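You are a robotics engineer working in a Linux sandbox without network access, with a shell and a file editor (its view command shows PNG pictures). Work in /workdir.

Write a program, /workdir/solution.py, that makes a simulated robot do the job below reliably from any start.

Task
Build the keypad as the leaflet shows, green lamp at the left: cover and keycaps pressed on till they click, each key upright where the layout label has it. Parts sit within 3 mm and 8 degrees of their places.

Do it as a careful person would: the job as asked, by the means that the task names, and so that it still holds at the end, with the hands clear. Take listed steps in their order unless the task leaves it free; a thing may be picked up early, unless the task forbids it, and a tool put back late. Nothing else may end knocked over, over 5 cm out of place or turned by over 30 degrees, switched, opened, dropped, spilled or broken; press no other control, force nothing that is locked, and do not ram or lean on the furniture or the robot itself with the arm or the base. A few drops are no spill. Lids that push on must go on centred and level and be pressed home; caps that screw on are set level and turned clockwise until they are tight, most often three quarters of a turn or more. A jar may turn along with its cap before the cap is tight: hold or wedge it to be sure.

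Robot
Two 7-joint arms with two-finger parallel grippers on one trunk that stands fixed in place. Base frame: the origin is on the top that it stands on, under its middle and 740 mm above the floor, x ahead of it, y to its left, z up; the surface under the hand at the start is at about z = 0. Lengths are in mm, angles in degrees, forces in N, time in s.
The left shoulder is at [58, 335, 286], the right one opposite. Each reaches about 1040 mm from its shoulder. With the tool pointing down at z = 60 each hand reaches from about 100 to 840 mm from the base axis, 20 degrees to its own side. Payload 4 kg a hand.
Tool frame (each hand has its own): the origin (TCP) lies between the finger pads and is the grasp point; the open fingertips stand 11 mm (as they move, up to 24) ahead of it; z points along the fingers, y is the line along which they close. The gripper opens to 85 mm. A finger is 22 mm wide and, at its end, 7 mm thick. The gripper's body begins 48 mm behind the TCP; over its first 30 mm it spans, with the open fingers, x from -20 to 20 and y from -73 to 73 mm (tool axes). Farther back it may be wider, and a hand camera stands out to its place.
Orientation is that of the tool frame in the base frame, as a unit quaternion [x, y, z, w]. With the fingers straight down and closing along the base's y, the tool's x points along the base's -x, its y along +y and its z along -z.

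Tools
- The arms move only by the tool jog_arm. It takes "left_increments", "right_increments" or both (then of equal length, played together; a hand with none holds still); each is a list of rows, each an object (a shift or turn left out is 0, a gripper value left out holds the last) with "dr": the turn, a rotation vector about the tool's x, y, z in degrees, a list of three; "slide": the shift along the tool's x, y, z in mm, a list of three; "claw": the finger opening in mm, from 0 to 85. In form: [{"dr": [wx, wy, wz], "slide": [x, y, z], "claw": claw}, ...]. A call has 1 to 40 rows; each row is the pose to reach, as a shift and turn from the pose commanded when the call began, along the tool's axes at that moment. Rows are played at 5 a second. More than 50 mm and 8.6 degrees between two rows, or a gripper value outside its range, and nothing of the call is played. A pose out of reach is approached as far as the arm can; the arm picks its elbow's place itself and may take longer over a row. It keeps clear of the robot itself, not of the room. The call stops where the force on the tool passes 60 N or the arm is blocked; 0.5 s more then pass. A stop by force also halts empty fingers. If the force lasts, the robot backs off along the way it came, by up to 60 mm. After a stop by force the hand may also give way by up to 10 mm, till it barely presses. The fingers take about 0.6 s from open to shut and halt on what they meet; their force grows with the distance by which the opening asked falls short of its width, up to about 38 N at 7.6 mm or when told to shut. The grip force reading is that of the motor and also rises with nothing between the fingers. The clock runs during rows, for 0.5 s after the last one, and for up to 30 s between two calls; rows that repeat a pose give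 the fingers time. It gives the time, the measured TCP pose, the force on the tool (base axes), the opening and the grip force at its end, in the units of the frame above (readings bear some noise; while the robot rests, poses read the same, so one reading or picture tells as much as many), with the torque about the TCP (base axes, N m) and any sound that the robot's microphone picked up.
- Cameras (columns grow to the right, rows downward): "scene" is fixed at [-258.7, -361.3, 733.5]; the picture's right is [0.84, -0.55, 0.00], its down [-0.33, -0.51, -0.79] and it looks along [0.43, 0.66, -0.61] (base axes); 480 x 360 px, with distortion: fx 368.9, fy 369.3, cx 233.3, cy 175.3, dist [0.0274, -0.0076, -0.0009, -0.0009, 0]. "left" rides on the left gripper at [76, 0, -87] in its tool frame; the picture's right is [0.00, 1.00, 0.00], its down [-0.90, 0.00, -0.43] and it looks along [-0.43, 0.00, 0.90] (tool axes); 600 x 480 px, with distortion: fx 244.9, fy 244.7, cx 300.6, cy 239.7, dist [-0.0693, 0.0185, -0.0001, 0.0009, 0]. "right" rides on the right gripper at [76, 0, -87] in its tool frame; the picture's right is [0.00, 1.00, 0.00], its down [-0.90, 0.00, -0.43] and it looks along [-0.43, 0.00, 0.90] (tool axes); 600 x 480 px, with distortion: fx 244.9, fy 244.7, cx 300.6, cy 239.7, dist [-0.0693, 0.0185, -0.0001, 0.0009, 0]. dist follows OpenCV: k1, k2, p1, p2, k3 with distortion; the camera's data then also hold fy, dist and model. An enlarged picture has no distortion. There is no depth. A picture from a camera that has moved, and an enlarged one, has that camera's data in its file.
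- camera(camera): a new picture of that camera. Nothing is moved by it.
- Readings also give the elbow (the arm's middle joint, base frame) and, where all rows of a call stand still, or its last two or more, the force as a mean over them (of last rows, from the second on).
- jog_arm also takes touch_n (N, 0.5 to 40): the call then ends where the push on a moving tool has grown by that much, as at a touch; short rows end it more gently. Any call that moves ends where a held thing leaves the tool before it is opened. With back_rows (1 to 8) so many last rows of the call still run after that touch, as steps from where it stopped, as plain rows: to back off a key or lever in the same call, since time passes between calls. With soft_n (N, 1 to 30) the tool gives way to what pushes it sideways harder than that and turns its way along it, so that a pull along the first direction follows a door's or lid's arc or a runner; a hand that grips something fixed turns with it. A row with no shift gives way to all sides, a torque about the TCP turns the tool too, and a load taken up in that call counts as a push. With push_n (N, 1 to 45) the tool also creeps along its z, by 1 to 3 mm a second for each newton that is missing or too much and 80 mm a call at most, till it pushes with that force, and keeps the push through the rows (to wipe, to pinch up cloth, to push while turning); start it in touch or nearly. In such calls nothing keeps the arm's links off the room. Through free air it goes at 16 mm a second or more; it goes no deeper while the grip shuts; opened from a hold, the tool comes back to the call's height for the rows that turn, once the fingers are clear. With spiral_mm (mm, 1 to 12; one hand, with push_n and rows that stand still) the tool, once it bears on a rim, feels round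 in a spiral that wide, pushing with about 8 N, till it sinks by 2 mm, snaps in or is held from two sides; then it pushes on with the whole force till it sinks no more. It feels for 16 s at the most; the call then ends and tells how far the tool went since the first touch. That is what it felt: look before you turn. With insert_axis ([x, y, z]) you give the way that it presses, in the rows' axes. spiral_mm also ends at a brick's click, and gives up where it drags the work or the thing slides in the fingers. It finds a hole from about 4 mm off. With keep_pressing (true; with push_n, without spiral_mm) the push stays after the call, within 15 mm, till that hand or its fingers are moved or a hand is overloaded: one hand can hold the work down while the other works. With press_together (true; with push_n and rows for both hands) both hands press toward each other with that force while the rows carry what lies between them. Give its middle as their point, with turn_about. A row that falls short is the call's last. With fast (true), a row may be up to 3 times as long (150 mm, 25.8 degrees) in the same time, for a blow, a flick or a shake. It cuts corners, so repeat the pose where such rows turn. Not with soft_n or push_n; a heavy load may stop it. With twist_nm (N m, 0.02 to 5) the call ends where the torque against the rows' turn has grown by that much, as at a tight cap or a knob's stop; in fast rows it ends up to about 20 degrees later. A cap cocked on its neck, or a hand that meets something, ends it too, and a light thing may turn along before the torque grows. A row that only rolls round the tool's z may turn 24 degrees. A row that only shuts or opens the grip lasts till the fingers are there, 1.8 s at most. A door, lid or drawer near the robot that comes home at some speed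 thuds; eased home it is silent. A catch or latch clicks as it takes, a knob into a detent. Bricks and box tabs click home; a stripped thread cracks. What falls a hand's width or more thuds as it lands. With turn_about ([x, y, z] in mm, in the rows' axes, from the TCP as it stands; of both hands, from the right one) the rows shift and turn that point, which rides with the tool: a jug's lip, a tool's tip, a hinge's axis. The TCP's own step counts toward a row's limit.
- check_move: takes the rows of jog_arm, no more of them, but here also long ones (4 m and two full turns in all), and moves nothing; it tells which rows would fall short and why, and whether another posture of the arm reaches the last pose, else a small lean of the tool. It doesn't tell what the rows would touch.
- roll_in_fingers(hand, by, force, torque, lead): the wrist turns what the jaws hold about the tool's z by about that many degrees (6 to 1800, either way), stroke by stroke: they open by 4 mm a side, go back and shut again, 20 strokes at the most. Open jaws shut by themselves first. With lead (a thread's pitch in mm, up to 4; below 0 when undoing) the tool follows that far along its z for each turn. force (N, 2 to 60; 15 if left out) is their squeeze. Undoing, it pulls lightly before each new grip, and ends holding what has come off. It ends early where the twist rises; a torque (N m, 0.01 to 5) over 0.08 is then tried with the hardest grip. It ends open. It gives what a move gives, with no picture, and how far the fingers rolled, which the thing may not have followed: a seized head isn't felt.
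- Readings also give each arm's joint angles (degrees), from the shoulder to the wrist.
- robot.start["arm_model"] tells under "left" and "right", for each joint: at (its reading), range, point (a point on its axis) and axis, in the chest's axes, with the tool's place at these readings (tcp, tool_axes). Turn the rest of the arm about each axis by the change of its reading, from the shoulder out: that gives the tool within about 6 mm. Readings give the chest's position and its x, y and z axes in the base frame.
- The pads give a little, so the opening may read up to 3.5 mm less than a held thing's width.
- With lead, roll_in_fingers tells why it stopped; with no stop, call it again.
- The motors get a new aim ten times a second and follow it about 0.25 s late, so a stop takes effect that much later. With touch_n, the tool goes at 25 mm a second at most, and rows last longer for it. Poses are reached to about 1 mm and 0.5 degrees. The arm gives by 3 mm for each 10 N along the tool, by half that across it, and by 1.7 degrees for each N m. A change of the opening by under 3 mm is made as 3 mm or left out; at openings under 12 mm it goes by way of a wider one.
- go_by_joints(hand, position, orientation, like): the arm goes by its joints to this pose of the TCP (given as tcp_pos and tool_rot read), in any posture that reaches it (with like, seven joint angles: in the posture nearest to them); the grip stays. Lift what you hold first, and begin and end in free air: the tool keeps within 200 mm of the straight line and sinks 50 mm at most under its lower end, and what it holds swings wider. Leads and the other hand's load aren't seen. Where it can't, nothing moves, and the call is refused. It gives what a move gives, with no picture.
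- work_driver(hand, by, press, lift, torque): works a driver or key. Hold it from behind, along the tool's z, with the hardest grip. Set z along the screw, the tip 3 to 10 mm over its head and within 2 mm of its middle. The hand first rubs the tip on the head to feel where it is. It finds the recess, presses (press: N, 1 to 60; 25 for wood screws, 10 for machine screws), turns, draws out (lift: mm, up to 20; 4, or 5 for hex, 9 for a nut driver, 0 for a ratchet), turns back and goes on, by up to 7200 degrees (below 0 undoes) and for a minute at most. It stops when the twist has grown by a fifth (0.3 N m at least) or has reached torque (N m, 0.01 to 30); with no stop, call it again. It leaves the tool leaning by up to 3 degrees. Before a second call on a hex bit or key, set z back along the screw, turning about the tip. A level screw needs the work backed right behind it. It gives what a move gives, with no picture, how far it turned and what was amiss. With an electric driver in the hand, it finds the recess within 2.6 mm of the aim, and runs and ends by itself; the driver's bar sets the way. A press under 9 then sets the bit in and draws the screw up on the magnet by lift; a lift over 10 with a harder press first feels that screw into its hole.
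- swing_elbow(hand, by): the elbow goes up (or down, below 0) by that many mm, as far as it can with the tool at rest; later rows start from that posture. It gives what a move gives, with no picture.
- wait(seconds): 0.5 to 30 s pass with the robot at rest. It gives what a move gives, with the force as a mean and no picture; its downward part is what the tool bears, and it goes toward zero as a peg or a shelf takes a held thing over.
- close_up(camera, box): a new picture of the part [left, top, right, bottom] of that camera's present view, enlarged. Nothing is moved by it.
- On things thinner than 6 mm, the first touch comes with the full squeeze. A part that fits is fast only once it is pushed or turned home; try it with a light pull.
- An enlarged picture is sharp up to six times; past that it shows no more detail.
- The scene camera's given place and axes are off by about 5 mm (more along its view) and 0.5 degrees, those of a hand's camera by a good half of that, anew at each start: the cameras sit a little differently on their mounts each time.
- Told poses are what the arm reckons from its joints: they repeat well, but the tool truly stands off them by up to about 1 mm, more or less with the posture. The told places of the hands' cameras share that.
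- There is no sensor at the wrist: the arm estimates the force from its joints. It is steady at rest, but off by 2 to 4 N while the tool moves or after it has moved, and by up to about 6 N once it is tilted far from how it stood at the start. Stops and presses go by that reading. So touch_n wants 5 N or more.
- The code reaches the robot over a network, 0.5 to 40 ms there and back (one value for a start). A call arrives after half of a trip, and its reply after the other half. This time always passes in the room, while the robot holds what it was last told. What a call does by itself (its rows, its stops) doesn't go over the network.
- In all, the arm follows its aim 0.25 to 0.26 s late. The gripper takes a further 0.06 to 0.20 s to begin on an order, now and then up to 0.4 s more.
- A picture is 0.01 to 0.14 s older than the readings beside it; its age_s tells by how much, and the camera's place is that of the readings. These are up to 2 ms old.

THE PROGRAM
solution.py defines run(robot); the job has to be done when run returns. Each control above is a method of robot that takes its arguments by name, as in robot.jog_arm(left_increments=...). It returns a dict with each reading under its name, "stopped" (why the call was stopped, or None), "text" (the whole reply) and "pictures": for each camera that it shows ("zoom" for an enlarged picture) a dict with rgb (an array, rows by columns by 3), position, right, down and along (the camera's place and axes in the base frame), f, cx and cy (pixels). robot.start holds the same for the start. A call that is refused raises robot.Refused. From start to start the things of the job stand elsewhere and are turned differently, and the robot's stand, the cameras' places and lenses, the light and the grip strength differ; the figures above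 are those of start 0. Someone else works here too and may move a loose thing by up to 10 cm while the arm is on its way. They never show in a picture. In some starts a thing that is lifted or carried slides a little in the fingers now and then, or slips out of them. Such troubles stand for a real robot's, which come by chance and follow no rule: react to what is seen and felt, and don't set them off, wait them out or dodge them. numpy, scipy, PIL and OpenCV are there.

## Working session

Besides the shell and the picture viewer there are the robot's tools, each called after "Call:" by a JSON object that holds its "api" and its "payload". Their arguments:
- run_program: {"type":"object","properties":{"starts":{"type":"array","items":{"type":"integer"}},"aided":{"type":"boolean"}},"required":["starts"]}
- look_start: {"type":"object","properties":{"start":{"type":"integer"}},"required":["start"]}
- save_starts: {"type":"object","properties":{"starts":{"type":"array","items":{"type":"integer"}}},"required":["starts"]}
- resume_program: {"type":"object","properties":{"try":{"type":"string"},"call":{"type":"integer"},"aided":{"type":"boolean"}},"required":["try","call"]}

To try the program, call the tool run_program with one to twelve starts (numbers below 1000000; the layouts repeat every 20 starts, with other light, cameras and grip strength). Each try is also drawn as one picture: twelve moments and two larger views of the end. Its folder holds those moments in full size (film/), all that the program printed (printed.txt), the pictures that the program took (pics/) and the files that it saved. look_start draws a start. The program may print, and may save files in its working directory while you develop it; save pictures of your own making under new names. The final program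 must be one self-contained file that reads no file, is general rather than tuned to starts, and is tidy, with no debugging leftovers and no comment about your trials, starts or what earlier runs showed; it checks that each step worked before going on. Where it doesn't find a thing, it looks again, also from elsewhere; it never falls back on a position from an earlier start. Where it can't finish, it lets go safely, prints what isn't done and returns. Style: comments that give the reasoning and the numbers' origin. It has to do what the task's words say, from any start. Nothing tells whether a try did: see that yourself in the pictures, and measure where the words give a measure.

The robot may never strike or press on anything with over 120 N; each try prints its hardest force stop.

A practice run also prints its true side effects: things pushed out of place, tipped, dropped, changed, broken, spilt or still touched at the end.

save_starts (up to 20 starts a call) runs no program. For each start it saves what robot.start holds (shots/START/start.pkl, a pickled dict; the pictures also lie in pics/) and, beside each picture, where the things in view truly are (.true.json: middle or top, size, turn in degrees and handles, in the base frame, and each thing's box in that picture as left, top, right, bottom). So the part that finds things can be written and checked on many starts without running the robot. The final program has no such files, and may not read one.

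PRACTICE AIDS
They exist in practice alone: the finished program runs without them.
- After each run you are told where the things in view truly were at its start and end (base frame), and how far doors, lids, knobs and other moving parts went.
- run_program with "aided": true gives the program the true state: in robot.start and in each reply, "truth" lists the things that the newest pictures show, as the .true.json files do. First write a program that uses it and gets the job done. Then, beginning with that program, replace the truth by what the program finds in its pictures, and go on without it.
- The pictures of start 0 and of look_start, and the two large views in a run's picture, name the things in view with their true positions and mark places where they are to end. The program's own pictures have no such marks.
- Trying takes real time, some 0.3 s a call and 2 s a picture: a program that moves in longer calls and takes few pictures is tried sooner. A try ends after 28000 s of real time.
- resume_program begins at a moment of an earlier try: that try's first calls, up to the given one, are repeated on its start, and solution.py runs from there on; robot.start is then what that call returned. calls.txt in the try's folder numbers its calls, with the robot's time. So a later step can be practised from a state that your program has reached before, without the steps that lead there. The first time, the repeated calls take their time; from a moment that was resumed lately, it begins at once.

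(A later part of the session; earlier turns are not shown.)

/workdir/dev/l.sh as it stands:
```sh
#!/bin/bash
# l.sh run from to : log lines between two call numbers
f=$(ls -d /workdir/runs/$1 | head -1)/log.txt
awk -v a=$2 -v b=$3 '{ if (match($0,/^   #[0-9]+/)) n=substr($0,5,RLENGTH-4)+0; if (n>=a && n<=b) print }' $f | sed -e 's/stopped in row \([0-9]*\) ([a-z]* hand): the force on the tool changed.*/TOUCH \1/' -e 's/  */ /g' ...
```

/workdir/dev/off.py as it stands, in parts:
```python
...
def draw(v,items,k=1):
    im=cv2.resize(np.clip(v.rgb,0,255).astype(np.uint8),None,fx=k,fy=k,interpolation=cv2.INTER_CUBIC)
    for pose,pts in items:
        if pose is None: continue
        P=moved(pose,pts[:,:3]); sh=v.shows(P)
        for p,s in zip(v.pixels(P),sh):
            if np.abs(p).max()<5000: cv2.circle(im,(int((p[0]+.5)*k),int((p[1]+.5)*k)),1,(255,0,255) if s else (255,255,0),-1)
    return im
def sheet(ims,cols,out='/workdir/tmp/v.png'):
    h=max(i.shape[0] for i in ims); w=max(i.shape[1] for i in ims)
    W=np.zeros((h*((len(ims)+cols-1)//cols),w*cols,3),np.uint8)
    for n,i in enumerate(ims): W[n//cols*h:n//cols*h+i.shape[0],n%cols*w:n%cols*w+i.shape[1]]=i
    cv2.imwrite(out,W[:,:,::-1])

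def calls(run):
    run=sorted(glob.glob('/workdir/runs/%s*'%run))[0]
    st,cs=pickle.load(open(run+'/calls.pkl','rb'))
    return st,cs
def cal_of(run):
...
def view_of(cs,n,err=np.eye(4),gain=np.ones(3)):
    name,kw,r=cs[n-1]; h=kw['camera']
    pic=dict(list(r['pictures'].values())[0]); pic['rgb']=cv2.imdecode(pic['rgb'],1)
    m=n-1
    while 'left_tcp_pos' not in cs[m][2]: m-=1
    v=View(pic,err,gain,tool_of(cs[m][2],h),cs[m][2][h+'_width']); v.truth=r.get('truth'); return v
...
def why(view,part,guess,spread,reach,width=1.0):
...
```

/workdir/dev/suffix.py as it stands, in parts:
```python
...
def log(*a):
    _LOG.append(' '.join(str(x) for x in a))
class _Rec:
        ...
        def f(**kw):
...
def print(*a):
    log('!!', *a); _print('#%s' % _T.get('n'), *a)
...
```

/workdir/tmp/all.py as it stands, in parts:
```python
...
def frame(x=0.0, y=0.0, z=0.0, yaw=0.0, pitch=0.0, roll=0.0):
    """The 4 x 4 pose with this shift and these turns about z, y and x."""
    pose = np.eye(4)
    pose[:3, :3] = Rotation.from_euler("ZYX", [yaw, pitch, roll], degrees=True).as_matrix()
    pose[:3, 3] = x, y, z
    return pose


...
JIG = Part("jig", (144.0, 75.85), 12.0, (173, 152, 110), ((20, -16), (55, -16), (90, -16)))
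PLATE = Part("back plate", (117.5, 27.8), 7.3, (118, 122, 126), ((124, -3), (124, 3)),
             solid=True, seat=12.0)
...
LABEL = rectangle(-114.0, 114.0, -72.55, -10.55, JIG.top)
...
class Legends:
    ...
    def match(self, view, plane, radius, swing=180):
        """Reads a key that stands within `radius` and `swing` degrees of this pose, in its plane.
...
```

```bash
cd /workdir; cat > tmp/c1.py <<'EOF'
import re,glob,sys,numpy as np
np.set_printoptions(suppress=True,precision=1,linewidth=200)
num=lambda s:np.array([float(x) for x in re.findall(r'-?\d+\.?\d*',s)])
for d in sorted(glob.glob('/workdir/runs/%s*'%sys.argv[1]),key=lambda s:int(s.split('start')[1])):
    aim=None; rows={}
    print(d, [l.strip()[10:] for l in open(d+'/log.txt') if 'calibrate' in l and '[' in l])
    for l in open(d+'/log.txt'):
        m=re.match(r'   #(\d+) t=\S+ (\w) \S+ \[([^\]]*)\].* w (\S+)',l)
        if m: n=int(m[1]); hand=m[2]; aim=num(m[3]); w=float(m[4])
        m=re.match(r'  read (\d+) (\S+) other (\S+) \[([^\]]*)\] vs guess \[([^\]]*)\] \[(.*)\]',l)
        if m and m[6]:
            est=num(m[4]); t=num(m[6]); g=num(m[5])
            if np.hypot(*(est[:2]-t[:2]))>12: continue
            kind='hand' if w<19 else 'hover' if 28<w<40 else None
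            if not kind: continue
            a=np.radians(aim[3]); ax=np.array([np.cos(a),np.sin(a)])
            e=est[:2]-t[:2]; along=e@ax; dz=est[2]-(t[5]+t[6]-15)/2
            rows.setdefault((hand,kind,int(round(aim[4]/2)*2)),[]).append(along)
            if kind=='hand' and (t[4]>=2 or abs(dz)>1.2 or np.hypot(*g[:2])>1): print('   #',n,'slot',m[1],'score',m[2],'pitch',aim[4],'w',w,'along err %.1f dz %.1f tilt'%(along,dz),t[4],'vs guess',g)
    print('   ',{k:'%.1f±%.1f(%d)'%(np.mean(v),np.std(v),len(v)) for k,v in sorted(rows.items())})
EOF
python3 tmp/c1.py 028
```

```text
/workdir/runs/028_start1 ['[-2.15  1.14  4.38 -0.04 -0.1  -0.06] [323.65 237.55   0.01 -90.05   0.     0.  ]']
    {}
/workdir/runs/028_start2 ['[-2.48  2.32  2.84 -0.16 -0.02  0.03] [324.71 188.02  -0.02 -89.88   0.     0.  ]']
   # 113 slot 0 score 0.76 pitch -12.17 w 16.4 along err -1.0 dz 1.4 tilt 1.0 vs guess [-0.3  1.2 -0.9]
    {('l', 'hand', -12): '0.1±0.6(7)', ('l', 'hand', 10): '0.3±0.4(5)', ('l', 'hover', -12): '0.6±0.2(7)', ('l', 'hover', 10): '0.3±0.3(5)'}
/workdir/runs/028_start3 ['[ 0.04  0.67  0.14  0.41 -0.43 -0.22] [324.06 286.52  -0.03 -90.55   0.     0.  ]']
    {}
/workdir/runs/028_start4 ['[-2.71  0.22  5.34  0.04  0.08 -0.08] [324.97 287.51   0.02 -89.94   0.     0.  ]']
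   # 214 slot 5 score 0.66 pitch -12.17 w 16.3 along err -1.9 dz 1.6 tilt 2.0 vs guess [ 0.   1.5 -0.5]
   # 229 slot 5 score 0.03 pitch -12.09 w 16.8 along err -0.6 dz -1.7 tilt 1.0 vs guess [-1.7  1.8  0.6]
   # 240 slot 5 score 0.86 pitch 10.06 w 16.8 along err 0.6 dz -1.6 tilt 1.0 vs guess [ 0.4 -0.1 -0.8]
   # 320 slot 9 score 0.74 pitch -12.17 w 16.8 along err -0.1 dz -0.5 tilt 1.0 vs guess [-0.1 -1.1  0.1]
   # 363 slot 11 score 0.78 pitch -22.26 w 16.8 along err -1.5 dz 0.0 tilt 0.0 vs guess [ 0.1  1.2 -2. ]
    {('l', 'hand', -22): '-1.5±0.0(1)', ('l', 'hand', -12): '-0.7±0.5(10)', ('l', 'hand', 10): '-0.1±0.5(3)', ('l', 'hover', -22): '-0.6±0.0(1)', ('l', 'hover', -12): '-0.4±0.4(10)', ('l', 'hover', 10): '-0.2±0.7(3)'}
/workdir/runs/028_start5 ['[-0.7  -0.09  2.45 -0.    0.09  0.04] [324.91 -12.72  -0.16 -89.88   0.     0.  ]']
    {('l', 'hand', 10): '-0.2±0.0(1)', ('l', 'hover', 10): '-0.6±0.0(1)'}
/workdir/runs/028_start6 ['[-0.53 -1.52 -3.07 -0.02 -0.2   0.06] [325.22 386.81  -0.   -90.04   0.     0.  ]']
    {('l', 'hand', -22): '-0.4±0.0(1)', ('l', 'hand', -12): '-0.3±0.3(11)', ('l', 'hover', -22): '0.1±0.0(1)', ('l', 'hover', -12): '-0.4±0.4(11)'}
/workdir/runs/028_start7 ['[ 3.06 -2.43 -4.01 -0.12  0.3  -0.42] [275.18 -63.19  -0.04 -90.21   0.     0.  ]', '[ 2.51 -1.57 -2.06 -0.01 -0.15  0.02] [274.19 -63.16  -0.37 -89.96   0.     0.  ]']
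    {('r', 'hand', -32): '-3.0±0.2(2)', ('r', 'hand', -22): '-2.7±0.0(1)', ('r', 'hand', -12): '-0.9±0.0(1)', ('r', 'hover', -32): '-3.0±0.1(2)', ('r', 'hover', -22): '-2.5±0.0(1)', ('r', 'hover', -12): '-5.8±4.0(2)'}
/workdir/runs/028_start8 ['[-1.87 -1.83 -3.03 -0.05  0.13 -0.08] [275.04 538.25  -0.32 -89.91   0.     0.  ]']
    {('l', 'hand', -22): '-0.9±0.4(2)', ('l', 'hand', -12): '-0.4±0.5(6)', ('l', 'hover', -22): '-1.0±0.1(2)', ('l', 'hover', -12): '-0.2±0.4(6)'}
/workdir/runs/028_start9 ['[-3.2   0.39 -8.33 -0.16 -0.12  0.22] [274.96 537.18  -0.17 -90.16   0.     0.  ]']
   # 276 slot 7 score 0.82 pitch -22.15 w 16.3 along err -3.9 dz 1.8 tilt 2.0 vs guess [ 0.   3.3 -0.4]
    {('l', 'hand', -22): '-1.6±1.6(3)', ('l', 'hand', -12): '-0.4±0.2(5)', ('l', 'hover', -22): '-0.4±0.5(3)', ('l', 'hover', -12): '-0.7±0.6(5)'}
/workdir/runs/028_start10 ['[ 2.86  2.18 -2.99 -0.08 -0.26 -0.02] [324.74 336.89  -0.05 -90.29   0.     0.  ]']
   # 235 slot 5 score 0.04 pitch -12.01 w 16.8 along err 4.2 dz -1.0 tilt 0.0 vs guess [3.7 2.4 0.9]
   # 246 slot 5 score 0.86 pitch 9.73 w 16.8 along err 1.1 dz -1.9 tilt 1.0 vs guess [ 0.3 -0.1 -0.1]
    {('l', 'hand', -12): '0.4±1.1(13)', ('l', 'hand', 10): '1.1±0.0(1)', ('l', 'hover', -12): '-0.0±0.4(13)', ('l', 'hover', 10): '1.0±0.0(1)'}
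/workdir/runs/028_start11 ['[-0.99  0.93  1.24  0.07  0.15  0.05] [325.89 337.24  -0.   -90.05   0.     0.  ]']
    {('l', 'hand', -12): '-1.2±0.3(12)', ('l', 'hover', -12): '-1.0±0.4(12)'}
/workdir/runs/028_start12 ['[-4.02 -0.19 -1.53 -0.27  0.29 -0.07] [325.46 287.69  -0.01 -89.9    0.     0.  ]']
    {}
```

```bash
cd /workdir; for s in 1 2 4 6 7 11; do echo "-- $s"; grep -B2 "no longer where" runs/028_start$s/log.txt | grep "measure\|read" | cut -c1-200; grep -m3 "measure back plate" runs/028_start$s/log.txt | sed -e 's/(.vs guess.*)) //' | cut -c1-150; done; dev/l.sh 028_start8 246 262 200
```

```text
-- 1
  measure back plate 5 None  [([182.0, 604.0, 7.0], -147.0, 0, [0.0, 15.0])]
  measure back plate 8 [139.19 573.     3.66  32.71   0.08  -0.11] [([131.0, 572.0, 7.0], -147.0, 0, [0.0, 15.0])]
  measure back plate 8 [ 135.66  574.25    0.1  -147.57    0.49    0.47] [([131.0, 572.0, 7.0], -147.0, 0, [0.0, 15.0])]
  measure back plate 5 None  [([182.0, 604.0, 7.0], -147.0, 0, [0.0, 15.0])]
-- 2
  measure back plate 8 [223.54 561.04   1.98  57.97  -0.06  -0.1 ] [([223.0, 568.0, 7.0], 58.0, 0, [0.0, 15.0])]
  measure back plate 8 [218.84 563.57   0.21  58.12  -0.26  -0.19] [([223.0, 568.0, 7.0], 58.0, 0, [0.0, 15.0])]
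  measure back plate 5 [218.72 562.34  -0.56  58.1    0.01  -0.1 ] [([223.0, 568.0, 7.0], 58.0, 0, [0.0, 15.0])]
-- 4
  measure back plate 5 None  [([138.0, 585.0, 7.0], 153.0, 0, [0.0, 15.0])]
  measure back plate 8 [146.68 581.03   4.96 153.42  -0.23  -0.23] [([138.0, 585.0, 7.0], 153.0, 0, [0.0, 15.0])]
  measure back plate 8 [142.77 582.85  -0.2  153.46   0.31  -0.31] [([138.0, 585.0, 7.0], 153.0, 0, [0.0, 15.0])]
  measure back plate 5 None  [([138.0, 585.0, 7.0], 153.0, 0, [0.0, 15.0])]
-- 6
  measure back plate 5 None  [([148.0, 652.0, 7.0], 175.0, 0, [0.0, 15.0])]
  measure back plate 5 None  [([148.0, 652.0, 7.0], 175.0, 0, [0.0, 15.0])]
  measure back plate 8 [152.48 645.69  -1.51 175.2    0.35   0.22] [([148.0, 652.0, 7.0], 175.0, 0, [0.0, 15.0])]
  measure back plate 8 [153.16 650.99   0.16 175.39   0.7   -0.5 ] [([148.0, 652.0, 7.0], 175.0, 0, [0.0, 15.0])]
  measure back plate 5 None  [([148.0, 652.0, 7.0], 175.0, 0, [0.0, 15.0])]
-- 7
  measure back plate 5 None  [([56.0, 166.0, 7.0], -164.0, 0, [0.0, 15.0])]
  measure back plate 5 None  [([56.0, 166.0, 7.0], -164.0, 0, [0.0, 15.0])]
  measure back plate 8 [ 57.45 172.08  -8.06  15.44   0.44   0.72] [([56.0, 166.0, 7.0], -164.0, 0, [0.0, 15.0])]
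  measure back plate 8 [382.92 231.06 -23.43  88.56  -0.05   1.54] [([56.0, 166.0, 7.0], -164.0, 0, [0.0, 15.0])]
  measure back plate 8 [393.64 248.    -6.2   89.94  -3.27   3.63] [([56.0, 166.0, 7.0], -164.0, 0, [0.0, 15.0])]
-- 11
  measure back plate 8 [441.71 341.66   7.74  83.71   0.79  -1.42] [([143.0, 724.0, 7.0], -89.0, 0, [0.0, 15.0])]
  measure back plate 8 [145.1  727.41   0.69  91.05  -0.03  -0.31] [([143.0, 724.0, 7.0], -89.0, 0, [0.0, 15.0])]
  measure back plate 8 [436.77 651.89  -6.84  89.83  -3.6    1.75] [([143.0, 724.0, 7.0], -89.0, 0, [0.0, 15.0])]
 #246 t=385.8 l 8 [ 285.4 471.9 84.9 -179.89 -12.06] F [-0.4, -1.0, -0.1] w 0.0 29.5 j [-14, 25, 16, 128, -1, 38, 30] 
== key 8 of the far row
 #247 t=388.4 l 10 [ 203.3 203.4 56.4 -189.02 -21.98] F [1.0, -0.5, 0.2] w 32.0 0.0 j [29, 31, 0, 134, -12, 36, -9] 
 #248 close_up [247, 197, 360, 287]
 read 7 0.85 other 0.32 [198.01 203.34 4. -98.96 0. 0. ] vs guess [0.55 0.63 0.49] [([197.0, 203.0, 12.0], -99.0, 0, [4.0, 19.0])]
 #249 t=390.9 l 9 [ 203.9 201.9 37. -189.02 -21.98] F [1.2, -0.4, 0.6] w 32.0 0.0 j [28, 34, -1, 135, -13, 32, -8] 
 #250 t=392.0 l 2 [ 203.9 202. 37. -189.02 -21.98] F [1.2, -0.4, 0.8] w 16.8 39.9 j [28, 34, -1, 135, -13, 32, -8] 
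 #251 t=393.5 l 5 [ 203.7 202. 49.2 -189.02 -21.98] F [-0.1, -0.7, -0.1] w 16.8 40.0 j [29, 32, -1, 134, -13, 35, -9] 
 #252 t=395.9 l 9 [ 294.6 444.9 71.5 -179.93 -22.15] F [1.3, -2.3, 0.4] w 16.8 39.6 j [-8, 33, 15, 121, 0, 48, 22] 
 #253 close_up [243, 223, 361, 317]
 read 7 0.80 other 0.27 [289.36 444.79 38.52 -89.91 -0.34 -0.15] vs guess [-0.09 0.88 0.02] [([288.0, 445.0, 46.0], -91.0, 0, [38.0, 53.0])]
 #254 t=396.9 l 2 [ 293.7 445.5 71.1 -179.78 -21.9 ] F [1.3, -2.1, -0.1] w 16.8 39.3 j [-8, 33, 15, 121, 0, 47, 22] 
 #255 t=397.9 l 2 [ 293.2 444.2 70.1 -179.91 -21.9 ] F [1.3, -2.0, 0.0] w 16.8 39.5 j [-7, 33, 15, 121, 0, 47, 21] 
 #256 t=398.8 l 2 [ 293.8 445.6 70.7 -179.62 -22.01] F [0.9, -2.2, 0.3] w 16.8 39.7 j [-8, 33, 15, 121, 0, 47, 22] 
 #257 t=399.7 l 2 [ 293.4 444.6 70.5 -179.62 -22.01] F [0.9, -1.7, 0.2] w 16.8 39.3 j [-8, 33, 15, 121, 0, 47, 22] 
 #258 t=401.7 l 10 [ 292.8 445.3 69.2 -179.62 -22.01] F [1.2, -1.6, 1.2] w 16.8 39.9 j [-8, 33, 15, 121, 0, 47, 22] TOUCH 7
 #259 t=403.0 l 2 [ 293. 444.5 69.2 -179.62 -22.01] F [1.1, -3.0, 0.6] w 22.0 0.1 j [-8, 33, 15, 121, 0, 47, 22] 
 #260 t=404.6 l 5 [ 293.1 444.5 86.9 -179.62 -22.01] F [0.7, -2.2, -0.3] w 22.4 0.1 j [-8, 31, 15, 121, 0, 50, 21] 
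 #261 close_up [245, 190, 358, 280]
 read 7 -0.06 other 0.40 [294.04 444.11 30.68 -86.72 0. 0. ] vs guess [0.94 5.85 3.05] [([282.0, 443.0, 41.0], -87.0, 25, [30.0, 51.0])]
!! key 8 of the far row: the keycap did not settle on its stem; trying again
 #262 t=405.6 l 2 [ 293.2 444.4 90. -179.62 -22.01] F [0.5, -2.3, -0.7] w 22.4 0.0 j [-7, 30, 15, 120, 0, 51, 21] 
```

```bash
cd /workdir; cat > tmp/b1.py <<'EOF'
import sys; sys.path.insert(0,'/workdir/dev')
from off import *
import re
ims=[]
def guess_before(run,n):
    last=None;cur=0
    for l in open(sorted(glob.glob('/workdir/runs/%s*'%run))[0]+'/log.txt'):
        m=re.match(r'   #(\d+)',l)
        if m: cur=int(m[1])
        if cur>=n: return last
        m=re.match(r'  measure [a-z ]*8 \[([^\]]*)\]',l)
        if m: last=frame(*[float(x) for x in m[1].split()])
for run,n in (('028_start4',19),('028_start6',19),('028_start6',24),('028_start7',34),('028_start7',39)):
    st,cs=calls(run); err,jig=cal_of(run)[0]
    v=view_of(cs,n,err); ims.append(why(v,PLATE,guess_before(run,n),(4,4,2,2,1,1),5))
st,cs=calls('028_start3'); err,jig=cal_of('028_start3')[0]
v=view_of(cs,60,err); ims.append(draw(v,[(jig,JIG.outline),(jig,LABEL)]))
sheet(ims,3)
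EOF
python3 tmp/b1.py
```

```text
[-0.25  0.01 -0.11 -0.1  -0.45  0.05  0.  ] [(40, 39), (40, 40), (14, 8), (14, 3)] [108.24 115.89 118.6 ] like 0.95 marks 0.99
[ 2.3  -0.63 -0.86 -0.13 -0.53  0.02  0.  ] [(40, 39), (40, 40), (14, 6), (14, 0)] [124.35 134.76 144.26] like 0.88 marks 0.97
[ 2.01 -0.57 -0.79 -0.13 -0.5   0.12  0.  ] [(40, 37), (40, 40), (14, 8), (14, 0)] [117.02 125.88 135.62] like 0.91 marks 0.98Traceback (most recent call last):
  File "/workdir/tmp/b1.py", line 15, in <module>
    v=view_of(cs,n,err); ims.append(why(v,PLATE,guess_before(run,n),(4,4,2,2,1,1),5))
                                    ~~~^^^^^^^^^^^^^^^^^^^^^^^^^^^^^^^^^^^^^^^^^^^^^
  File "/workdir/dev/off.py", line 62, in why
    print(x,[(len(s),int(s.sum())) for s in sides],face_colour(view,part,p),'like %.2f'%likeness(face_colour(view,part,p),part.colour),'marks %.2f'%mark_contrast(view,part,p))
                                                   ~~~~~~~~~~~^^^^^^^^^^^^^
  File "/workdir/tmp/all.py", line 324, in face_colour
    return np.median(view.colours(points[view.shows(points)]), axis=0)
                     ~~~~~~~~~~~~^^^^^^^^^^^^^^^^^^^^^^^^^^^^
  File "/workdir/tmp/all.py", line 226, in colours
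    return self.sample(self.pixels(points))
           ~~~~~~~~~~~^^^^^^^^^^^^^^^^^^^^^
  File "/workdir/tmp/all.py", line 221, in sample
    table = uv.reshape(len(uv), -1, 2)
ValueError: cannot reshape array of size 0 into shape (0,newaxis,2)
```

View /workdir/tmp/v.png

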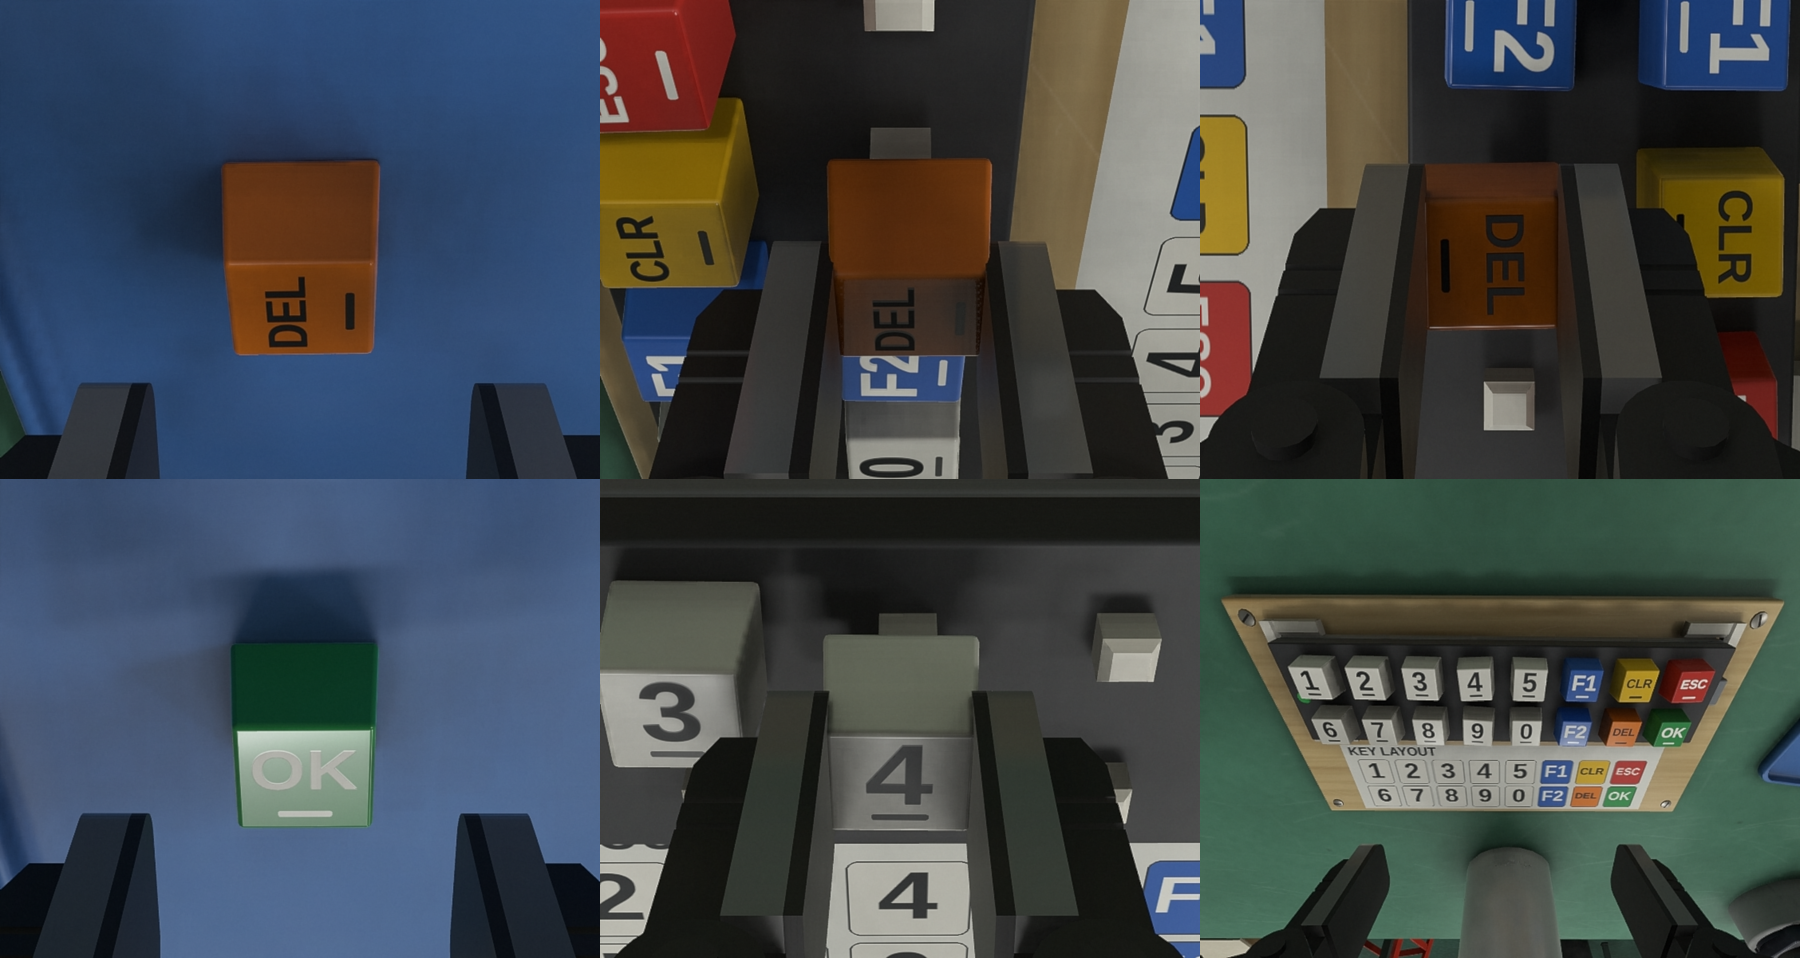

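```bash
cd /workdir; dev/l.sh 028_start7 14 42 200 | grep -v sight_jig; sed -i "s/,('028_start7',34),('028_start7',39)):/):/" tmp/b1.py; cat >> tmp/b1.py <<'EOF'
st,cs=calls('028_start7'); 
for n in (34,39):
    v=view_of(cs,n,cal_of('028_start7')[0][0]); ims.append(draw(v,[(frame(62,167.6,0,-164),PLATE.outline)]))
sheet(ims,3)
EOF
python3 tmp/b1.py
```

```text
 #14 t=29.6 l 13 [ 261.5 -46.7 92.3 -344.78 10.05] F [1.1, 0.3, 0.6] w 85.1 0.0 j [19, 51, -60, 103, 41, 55, 70] 
 #15 close_up [123, 30, 464, 303]
== laying the back plate
 measure back plate 8 [ 57.45 172.08 -8.06 15.44 0.44 0.72] ('vs guess', array([-8.45, 0.8 , -8.06, -2.56, 0.44, 0.72])) [([56.0, 166.0, 7.0], -164.0, 0, [0.0, 15.0])]
 measure back plate 8 [382.92 231.06 -23.43 88.56 -0.05 1.54] ('vs guess', array([ 0.13, 0.81, -23.43, -1.44, -0.05, 1.54])) [([56.0, 166.0, 7.0], -164.0, 0, [0.0, 15.0])]
 #16 t=32.9 l 11 [ 419.6 240.5 97. -345.52 -3.01] F [-0.1, 0.6, -1.0] w 85.1 0.1 j [-26, 42, -62, 119, 54, 50, 98] 
 #17 close_up [101, 0, 489, 310]
 #18 t=35.9 l 12 [ 308. -63.6 301. -359.68 9.98] F [0.6, 0.3, 0.3] w 85.1 0.1 j [19, 42, -70, 72, 30, 92, 97] 
 #19 camera 
 measure back plate 8 [393.64 248. -6.2 89.94 -3.27 3.63] ('vs guess', array([ 2.07, -0.91, -6.2 , -0.06, -3.27, 3.63])) [([56.0, 166.0, 7.0], -164.0, 0, [0.0, 15.0])]
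 measure back plate 8 [476.83 -31.67 1.16 94.2 0.1 -0.29] ('vs guess', array([ 1.24, -3.16, 1.16, 1.2 , 0.1 , -0.29])) [([56.0, 166.0, 7.0], -164.0, 0, [0.0, 15.0])]
 #20 t=38.1 l 6 [403.4 -63.8 301.2 -0.21 9.87] F [-1.1, 0.9, 0.1] w 85.1 0.0 j [20, 49, -68, 57, 35, 100, 108] 
 #21 camera 
 #22 t=40.9 l 9 [162.9 -63.2 301.6 -0.01 9.98] F [0.9, -0.5, 0.1] w 85.1 0.1 j [24, 34, -74, 87, 23, 82, 82] 
 #23 camera 
 measure back plate 8 [ 63.33 166.32 -0.2 15.94 -0.04 -0.66] ('vs guess', array([ 0.94, 1.19, -0.2 , 0.94, -0.04, -0.66])) [([56.0, 166.0, 7.0], -164.0, 0, [0.0, 15.0])]
 #24 t=45.6 l 19 [ 58. 174.5 125. -239.76 -15.74] F [-0.4, 1.3, -2.1] w 85.1 0.1 j [43, 16, -43, 139, 5, 43, -31] 
 #25 close_up [80, 0, 490, 327]
 measure back plate 8 [ 62.04 166.83 0.42 -164.21 0.08 0.48] ('vs guess', array([ 1.1 , -0.83, 0.64, -0.15, 0.04, -0.18])) [([56.0, 166.0, 7.0], -164.0, 0, [0.0, 15.0])]
 #26 t=50.7 l 20 [ 181.1 658.2 332.1 -180.34 0.11] F [-0.3, -0.6, -0.8] w 85.1 0.1 j [42, -18, 95, 98, 18, 81, 51] 
 #27 t=54.8 r 18 [ 182.8 -64. 135.5 -180.12 9.87] F [0.5, -0.3, 0.3] w 85.1 0.0 j [-49, -51, -81, 130, -53, 62, -4] 
 #28 close_up [97, 1, 500, 323]
 measure jig 8 [240.53 -61.2 -1.94 90.1 0.2 -0.03] ('vs guess', array([ 1.87, 0.2 , -1.94, 0.1 , 0.2 , -0.03])) 
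 #29 t=60.6 r 26 [306.5 -62.6 137.4 -0.22 9.98] F [-0.7, -0.2, 0.5] w 85.1 0.0 j [-111, -31, -137, 109, -30, 61, 169] 
 #30 close_up [100, 1, 500, 320]
 measure jig 8 [244.73 -64.88 -2.3 90.14 0.22 -0.04] ('vs guess', array([ 1.19, -1. , -2.3 , 0.14, 0.22, -0.04])) 
 #31 t=64.2 r 15 [243.2 -69.8 260.4 -89.91 -2.92] F [0.7, 0.3, 0.2] w 85.1 0.0 j [-64, -22, -96, 108, -21, 72, 64] 
 #32 close_up [135, 14, 465, 278]
 measure jig 8 [241.11 -64.88 -1. 90.1 0.37 -0.06] ('vs guess', array([ 1.19, -0.38, -1. , 0.1 , 0.37, -0.06])) 
 calibrate [ 2.51 -1.57 -2.06 -0.01 -0.15 0.02] [274.19 -63.16 -0.37 -89.96 0. 0. ]
 #33 t=67.5 r 13 [ 104.3 179.6 49.1 -164.14 -20.22] F [0.3, -1.4, 1.0] w 63.3 0.2 j [-82, -61, -128, 80, -58, 82, -20] 
 #34 close_up [100, 49, 494, 364]
 measure back plate 5 None [([56.0, 166.0, 7.0], -164.0, 0, [0.0, 15.0])]
!! laying the back plate: the back plate is no longer where it was; trying again
 #35 t=68.8 r 4 [ 104.2 179.7 90.3 -164.14 -20.22] F [1.0, -0.9, 0.9] w 63.3 0.0 j [-81, -57, -127, 79, -55, 85, -22] 
 #36 t=73.0 r 18 [ 92.7 113.4 109.6 -59.98 10.13] F [0.9, -0.1, -0.2] w 85.1 0.0 j [-81, -31, -151, 111, -36, 39, 74] 
 #37 close_up [110, 12, 491, 317]
 measure back plate 8 [ 60.74 167.59 -0.47 -163.8 0.22 0.28] ('vs guess', array([ 1.05, -1.09, -0.88, 0.41, 0.14, -0.2 ])) [([56.0, 166.0, 7.0], -164.0, 0, [0.0, 15.0])]
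 #38 t=77.0 r 17 [ 103. 179.7 46.8 -163.68 -11.64] F [-0.3, -0.5, 0.4] w 63.3 0.0 j [-80, -55, -138, 85, -47, 67, -27] 
 #39 close_up [90, 66, 497, 392]
 measure back plate 5 None [([56.0, 166.0, 7.0], -164.0, 0, [0.0, 15.0])]
!! laying the back plate: the back plate is no longer where it was; trying again
 #40 t=78.3 r 4 [ 103. 180.1 90.5 -163.69 -11.62] F [0.9, -1.4, 0.0] w 63.3 0.1 j [-79, -51, -135, 83, -45, 72, -29] 
 #41 t=82.3 r 17 [ 91.6 114. 108.1 -60.11 10.22] F [0.8, -0.2, 0.5] w 85.1 0.0 j [-83, -31, -153, 111, -35, 39, 72] 
 #42 close_up [112, 13, 493, 317]
 measure back plate 8 [ 60.67 167.47 -0.36 -163.81 0.29 0.21] ('vs guess', array([ 0.1 , 0.1 , 0.12, -0.01, 0.07, -0.07])) [([56.0, 166.0, 7.0], -164.0, 0, [0.0, 15.0])]
[-0.25  0.01 -0.11 -0.1  -0.45  0.05  0.  ] [(40, 39), (40, 40), (14, 8), (14, 3)] [108.24 115.89 118.6 ] like 0.95 marks 0.99
[ 2.3  -0.63 -0.86 -0.13 -0.53  0.02  0.  ] [(40, 39), (40, 40), (14, 6), (14, 0)] [124.35 134.76 144.26] like 0.88 marks 0.97
[ 2.01 -0.57 -0.79 -0.13 -0.5   0.12  0.  ] [(40, 37), (40, 40), (14, 8), (14, 0)] [117.02 125.88 135.62] like 0.91 marks 0.98
```

View /workdir/tmp/v.png

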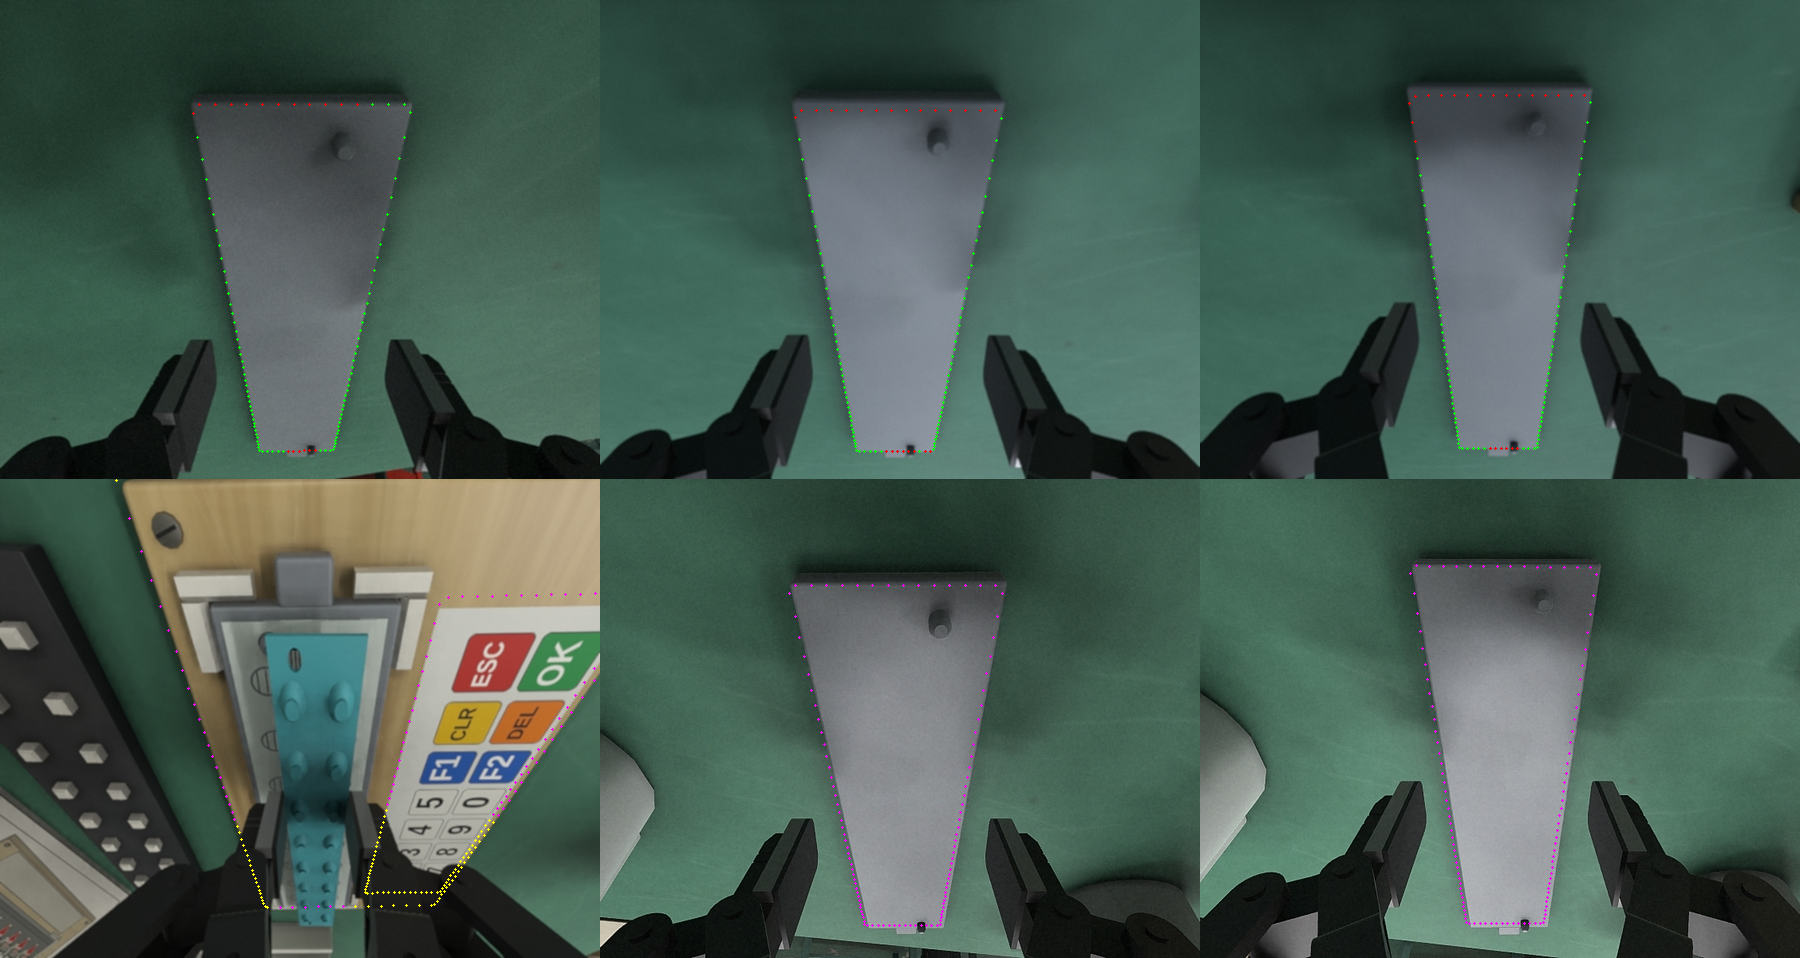

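```bash
cd /workdir; dev/l.sh 028_start11 92 170 200 | grep "snap\|pop" | awk '{print $1,$5,$6,$7,$8,$9,$10,$11,$12,$13,$14,$NF}' | head -40; grep "measure \(circuit\|dome\|back\|cover\)" runs/028_start11/log.txt | sed -e 's/(.vs guess.*)) //' | cut -c1-150 | tail -22; cat runs/028_start11/calls.txt | sed -n '90,96p'; for s in 1 2 4 5 6 7 8 9 10 11 12; do echo $s $(grep -c "heard: pop" runs/028_start$s/log.txt); done
```

```text
#94 [ 322.4 337.5 55.4 -180.13 -9.87] F [-3.3, -0.8, 16.3] snap
#95 [ 322.3 337.1 68.7 -180.12 -9.98] F [-1.1, -0.2, -4.4] pop
#98 [ 322.1 337.8 55.4 -180.22 -9.87] F [-4.2, -0.8, 24.1] snap
#99 [ 321.7 337.6 68.6 -180.09 -10.1 ] F [-0.4, -0.6, pop
#102 [ 321.7 336.3 55.3 -180.23 -9.76] F [-5.6, -1.7, 34.2] snap
#103 [ 321.7 336.9 69.1 -180.08 -10.1 ] F [0.1, -2.0, pop
#109 [ 322.3 338.1 55.4 -180.15 -9.76] F [-5.7, -0.7, 23.6] snap
#110 [ 322. 337.7 68.8 -180.13 -9.98] F [-0.9, -1.0, -3.1] pop
#113 [ 321.8 337.5 55.3 -180.21 -9.29] F [-2.5, -2.0, 24.2] snap
#114 [ 321.5 336.9 68.8 -180.2 -9.76] F [-0.1, -0.8, -2.3] pop
#117 [ 321.7 336.7 55. -180.15 -9.52] F [-5.5, -0.7, 35.7] snap
#118 [ 321.7 337.3 68.6 -180.13 -9.87] F [0.3, -0.2, -2.6] pop
#124 [ 321.8 337.7 55.3 -180.15 -9.64] F [-3.9, -1.4, 28.4] snap
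#125 [ 322.4 337.7 68.6 -180.13 -9.98] F [-0.2, -0.9, -1.5] pop
#128 [ 321.3 338. 55.5 -180.22 -9.98] F [-2.4, -0.6, 22.5] snap
#129 [ 320.9 337.9 69.1 -180.21 -10.21] F [0.9, -1.5, -2.6] pop
#132 [ 321.8 336.9 55.2 -180.23 -9.76] F [-4.8, -0.3, 32.1] snap
#133 [ 321.5 337.5 68.7 -180.09 -10.1 ] F [-0.7, 0.2, pop
#139 [ 322.2 337.3 55.3 -180.23 -9.87] F [-4.2, 0.0, 24.6] snap
#140 [ 322.3 337.4 69.2 -180.09 -10.1 ] F [-0.2, 0.1, pop
#143 [ 321.2 337.2 55.4 -180.15 -9.76] F [-3.5, -1.8, 24.2] snap
#144 [ 321.8 337.2 68.6 -180.14 -9.98] F [-0.1, -1.0, -2.5] pop
#147 [ 321.7 336.8 55.4 -180.14 -9.87] F [-5.6, -1.8, 36.0] snap
#148 [ 321.4 337.5 68.5 -180.11 -10.21] F [-1.4, -3.6, -2.8] pop
#154 [ 322. 337.1 55.5 -180.13 -9.98] F [-2.6, -0.9, 24.4] snap
#155 [ 321.8 336.9 68.8 -180.12 -10.21] F [0.6, -0.8, -1.0] pop
#158 [ 321.4 338.2 55.2 -180.25 -9.4 ] F [-3.7, -0.3, snap
#159 [ 321.3 337.8 69.1 -180.11 -9.64] F [0.0, -0.9, -2.1] pop
#162 [ 322.1 336.8 55.1 -180.25 -9.29] F [-5.5, -3.0, 37.2] snap
#163 [ 321.9 337. 68.3 -180.1 -9.76] F [-1.5, -0.3, -3.0] pop
#169 [ 322. 337.8 55. -180.13 -9.98] F [-5.2, -1.2, 24.4] snap
  measure back plate 8 [145.1  727.41   0.69  91.05  -0.03  -0.31] [([143.0, 724.0, 7.0], -89.0, 0, [0.0, 15.0])]
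  measure back plate 8 [436.77 651.89  -6.84  89.83  -3.6    1.75] [([143.0, 724.0, 7.0], -89.0, 0, [0.0, 15.0])]
  measure back plate 8 [144.47 728.65   0.08  91.07  -0.1   -0.22] [([143.0, 724.0, 7.0], -89.0, 0, [0.0, 15.0])]
  measure back plate 8 [143.06 730.1   -0.17 -88.92   0.16   0.24] [([143.0, 724.0, 7.0], -89.0, 0, [0.0, 15.0])]
  measure back plate 5 [142.79 729.73  -0.8  -88.99  -0.08   0.16] [([143.0, 724.0, 7.0], -89.0, 0, [0.0, 15.0])]
  measure back plate 6 [325.04 336.31  26.62 -89.65  -0.89  -0.35] [([325.0, 331.0, 35.0], -90.0, 1, [27.0, 44.0])]
  measure back plate 8 [326.14 338.19  12.05 -90.13   0.04   1.58] [([326.0, 332.0, 19.0], -90.0, 0, [12.0, 27.0])]
  measure circuit sheet 8 [432.36 627.53  31.03  88.91   0.18  -0.45] [([432.0, 630.0, 28.0], -91.0, 0, [28.0, 29.0])]
  measure circuit sheet 8 [432.59 630.7   27.71 -91.03  -0.03   0.17] [([432.0, 630.0, 28.0], -91.0, 0, [28.0, 29.0])]
  measure circuit sheet 5 [432.48 630.09  27.2  -91.     0.08   0.2 ] [([432.0, 630.0, 28.0], -91.0, 0, [28.0, 29.0])]
  measure circuit sheet 6 [326.47 337.63  34.65 -89.92  -0.23   0.24] [([326.0, 338.0, 36.0], -90.0, 0, [35.0, 37.0])]
  measure circuit sheet 8 [326.31 337.98  19.75 -90.08   0.02   0.28] [([326.0, 338.0, 20.0], -90.0, 0, [20.0, 21.0])]
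  measure dome sheet 8 [351.48 632.75  28.93  91.    -0.16  -0.26] [([350.0, 634.0, 31.0], -89.0, 0, [28.0, 34.0])]
  measure dome sheet 8 [350.71 634.59  27.74 -89.01   0.06   0.15] [([350.0, 634.0, 31.0], -89.0, 0, [28.0, 34.0])]
  measure dome sheet 5 [350.52 634.06  27.49 -88.99   0.18   0.13] [([350.0, 634.0, 31.0], -89.0, 0, [28.0, 34.0])]
  measure dome sheet 6 [325.19 338.73  34.7  -90.12   0.02   0.02] [([325.0, 339.0, 38.0], -90.0, 0, [35.0, 41.0])]
  measure dome sheet 8 [326.85 338.39  20.07 -90.07  -0.03   1.78] [([326.0, 339.0, 24.0], -90.0, 0, [21.0, 26.0])]
  measure cover 8 [441.95 339.54   1.27  84.67  -0.92   0.22] [([442.0, 340.0, 8.0], -96.0, 0, [0.0, 16.0])]
  measure cover 8 [442.34 339.36  -0.55 -96.15   0.42  -0.21] [([442.0, 340.0, 8.0], -96.0, 0, [0.0, 16.0])]
  measure cover 5 [443.   339.92  -1.6  -96.14   0.13  -0.12] [([442.0, 340.0, 8.0], -96.0, 0, [0.0, 16.0])]
  measure cover 6 [326.29 337.02  34.92 -89.76  -0.05  -0.01] [([326.0, 337.0, 44.0], -90.0, 0, [36.0, 52.0])]
  measure cover 8 [325.8  337.09  20.24 -90.15   0.63   0.37] [([325.0, 338.0, 29.0], -90.0, 0, [21.0, 37.0])]
90 147.6 s close_up
91 149.0 s jog_arm
92 149.9 s jog_arm
93 151.0 s jog_arm
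94 153.1 s jog_arm
95 155.2 s jog_arm
96 156.1 s jog_arm
1 0
2 0
4 0
5 0
6 0
7 1
8 0
9 0
10 0
11 15
12 0
```

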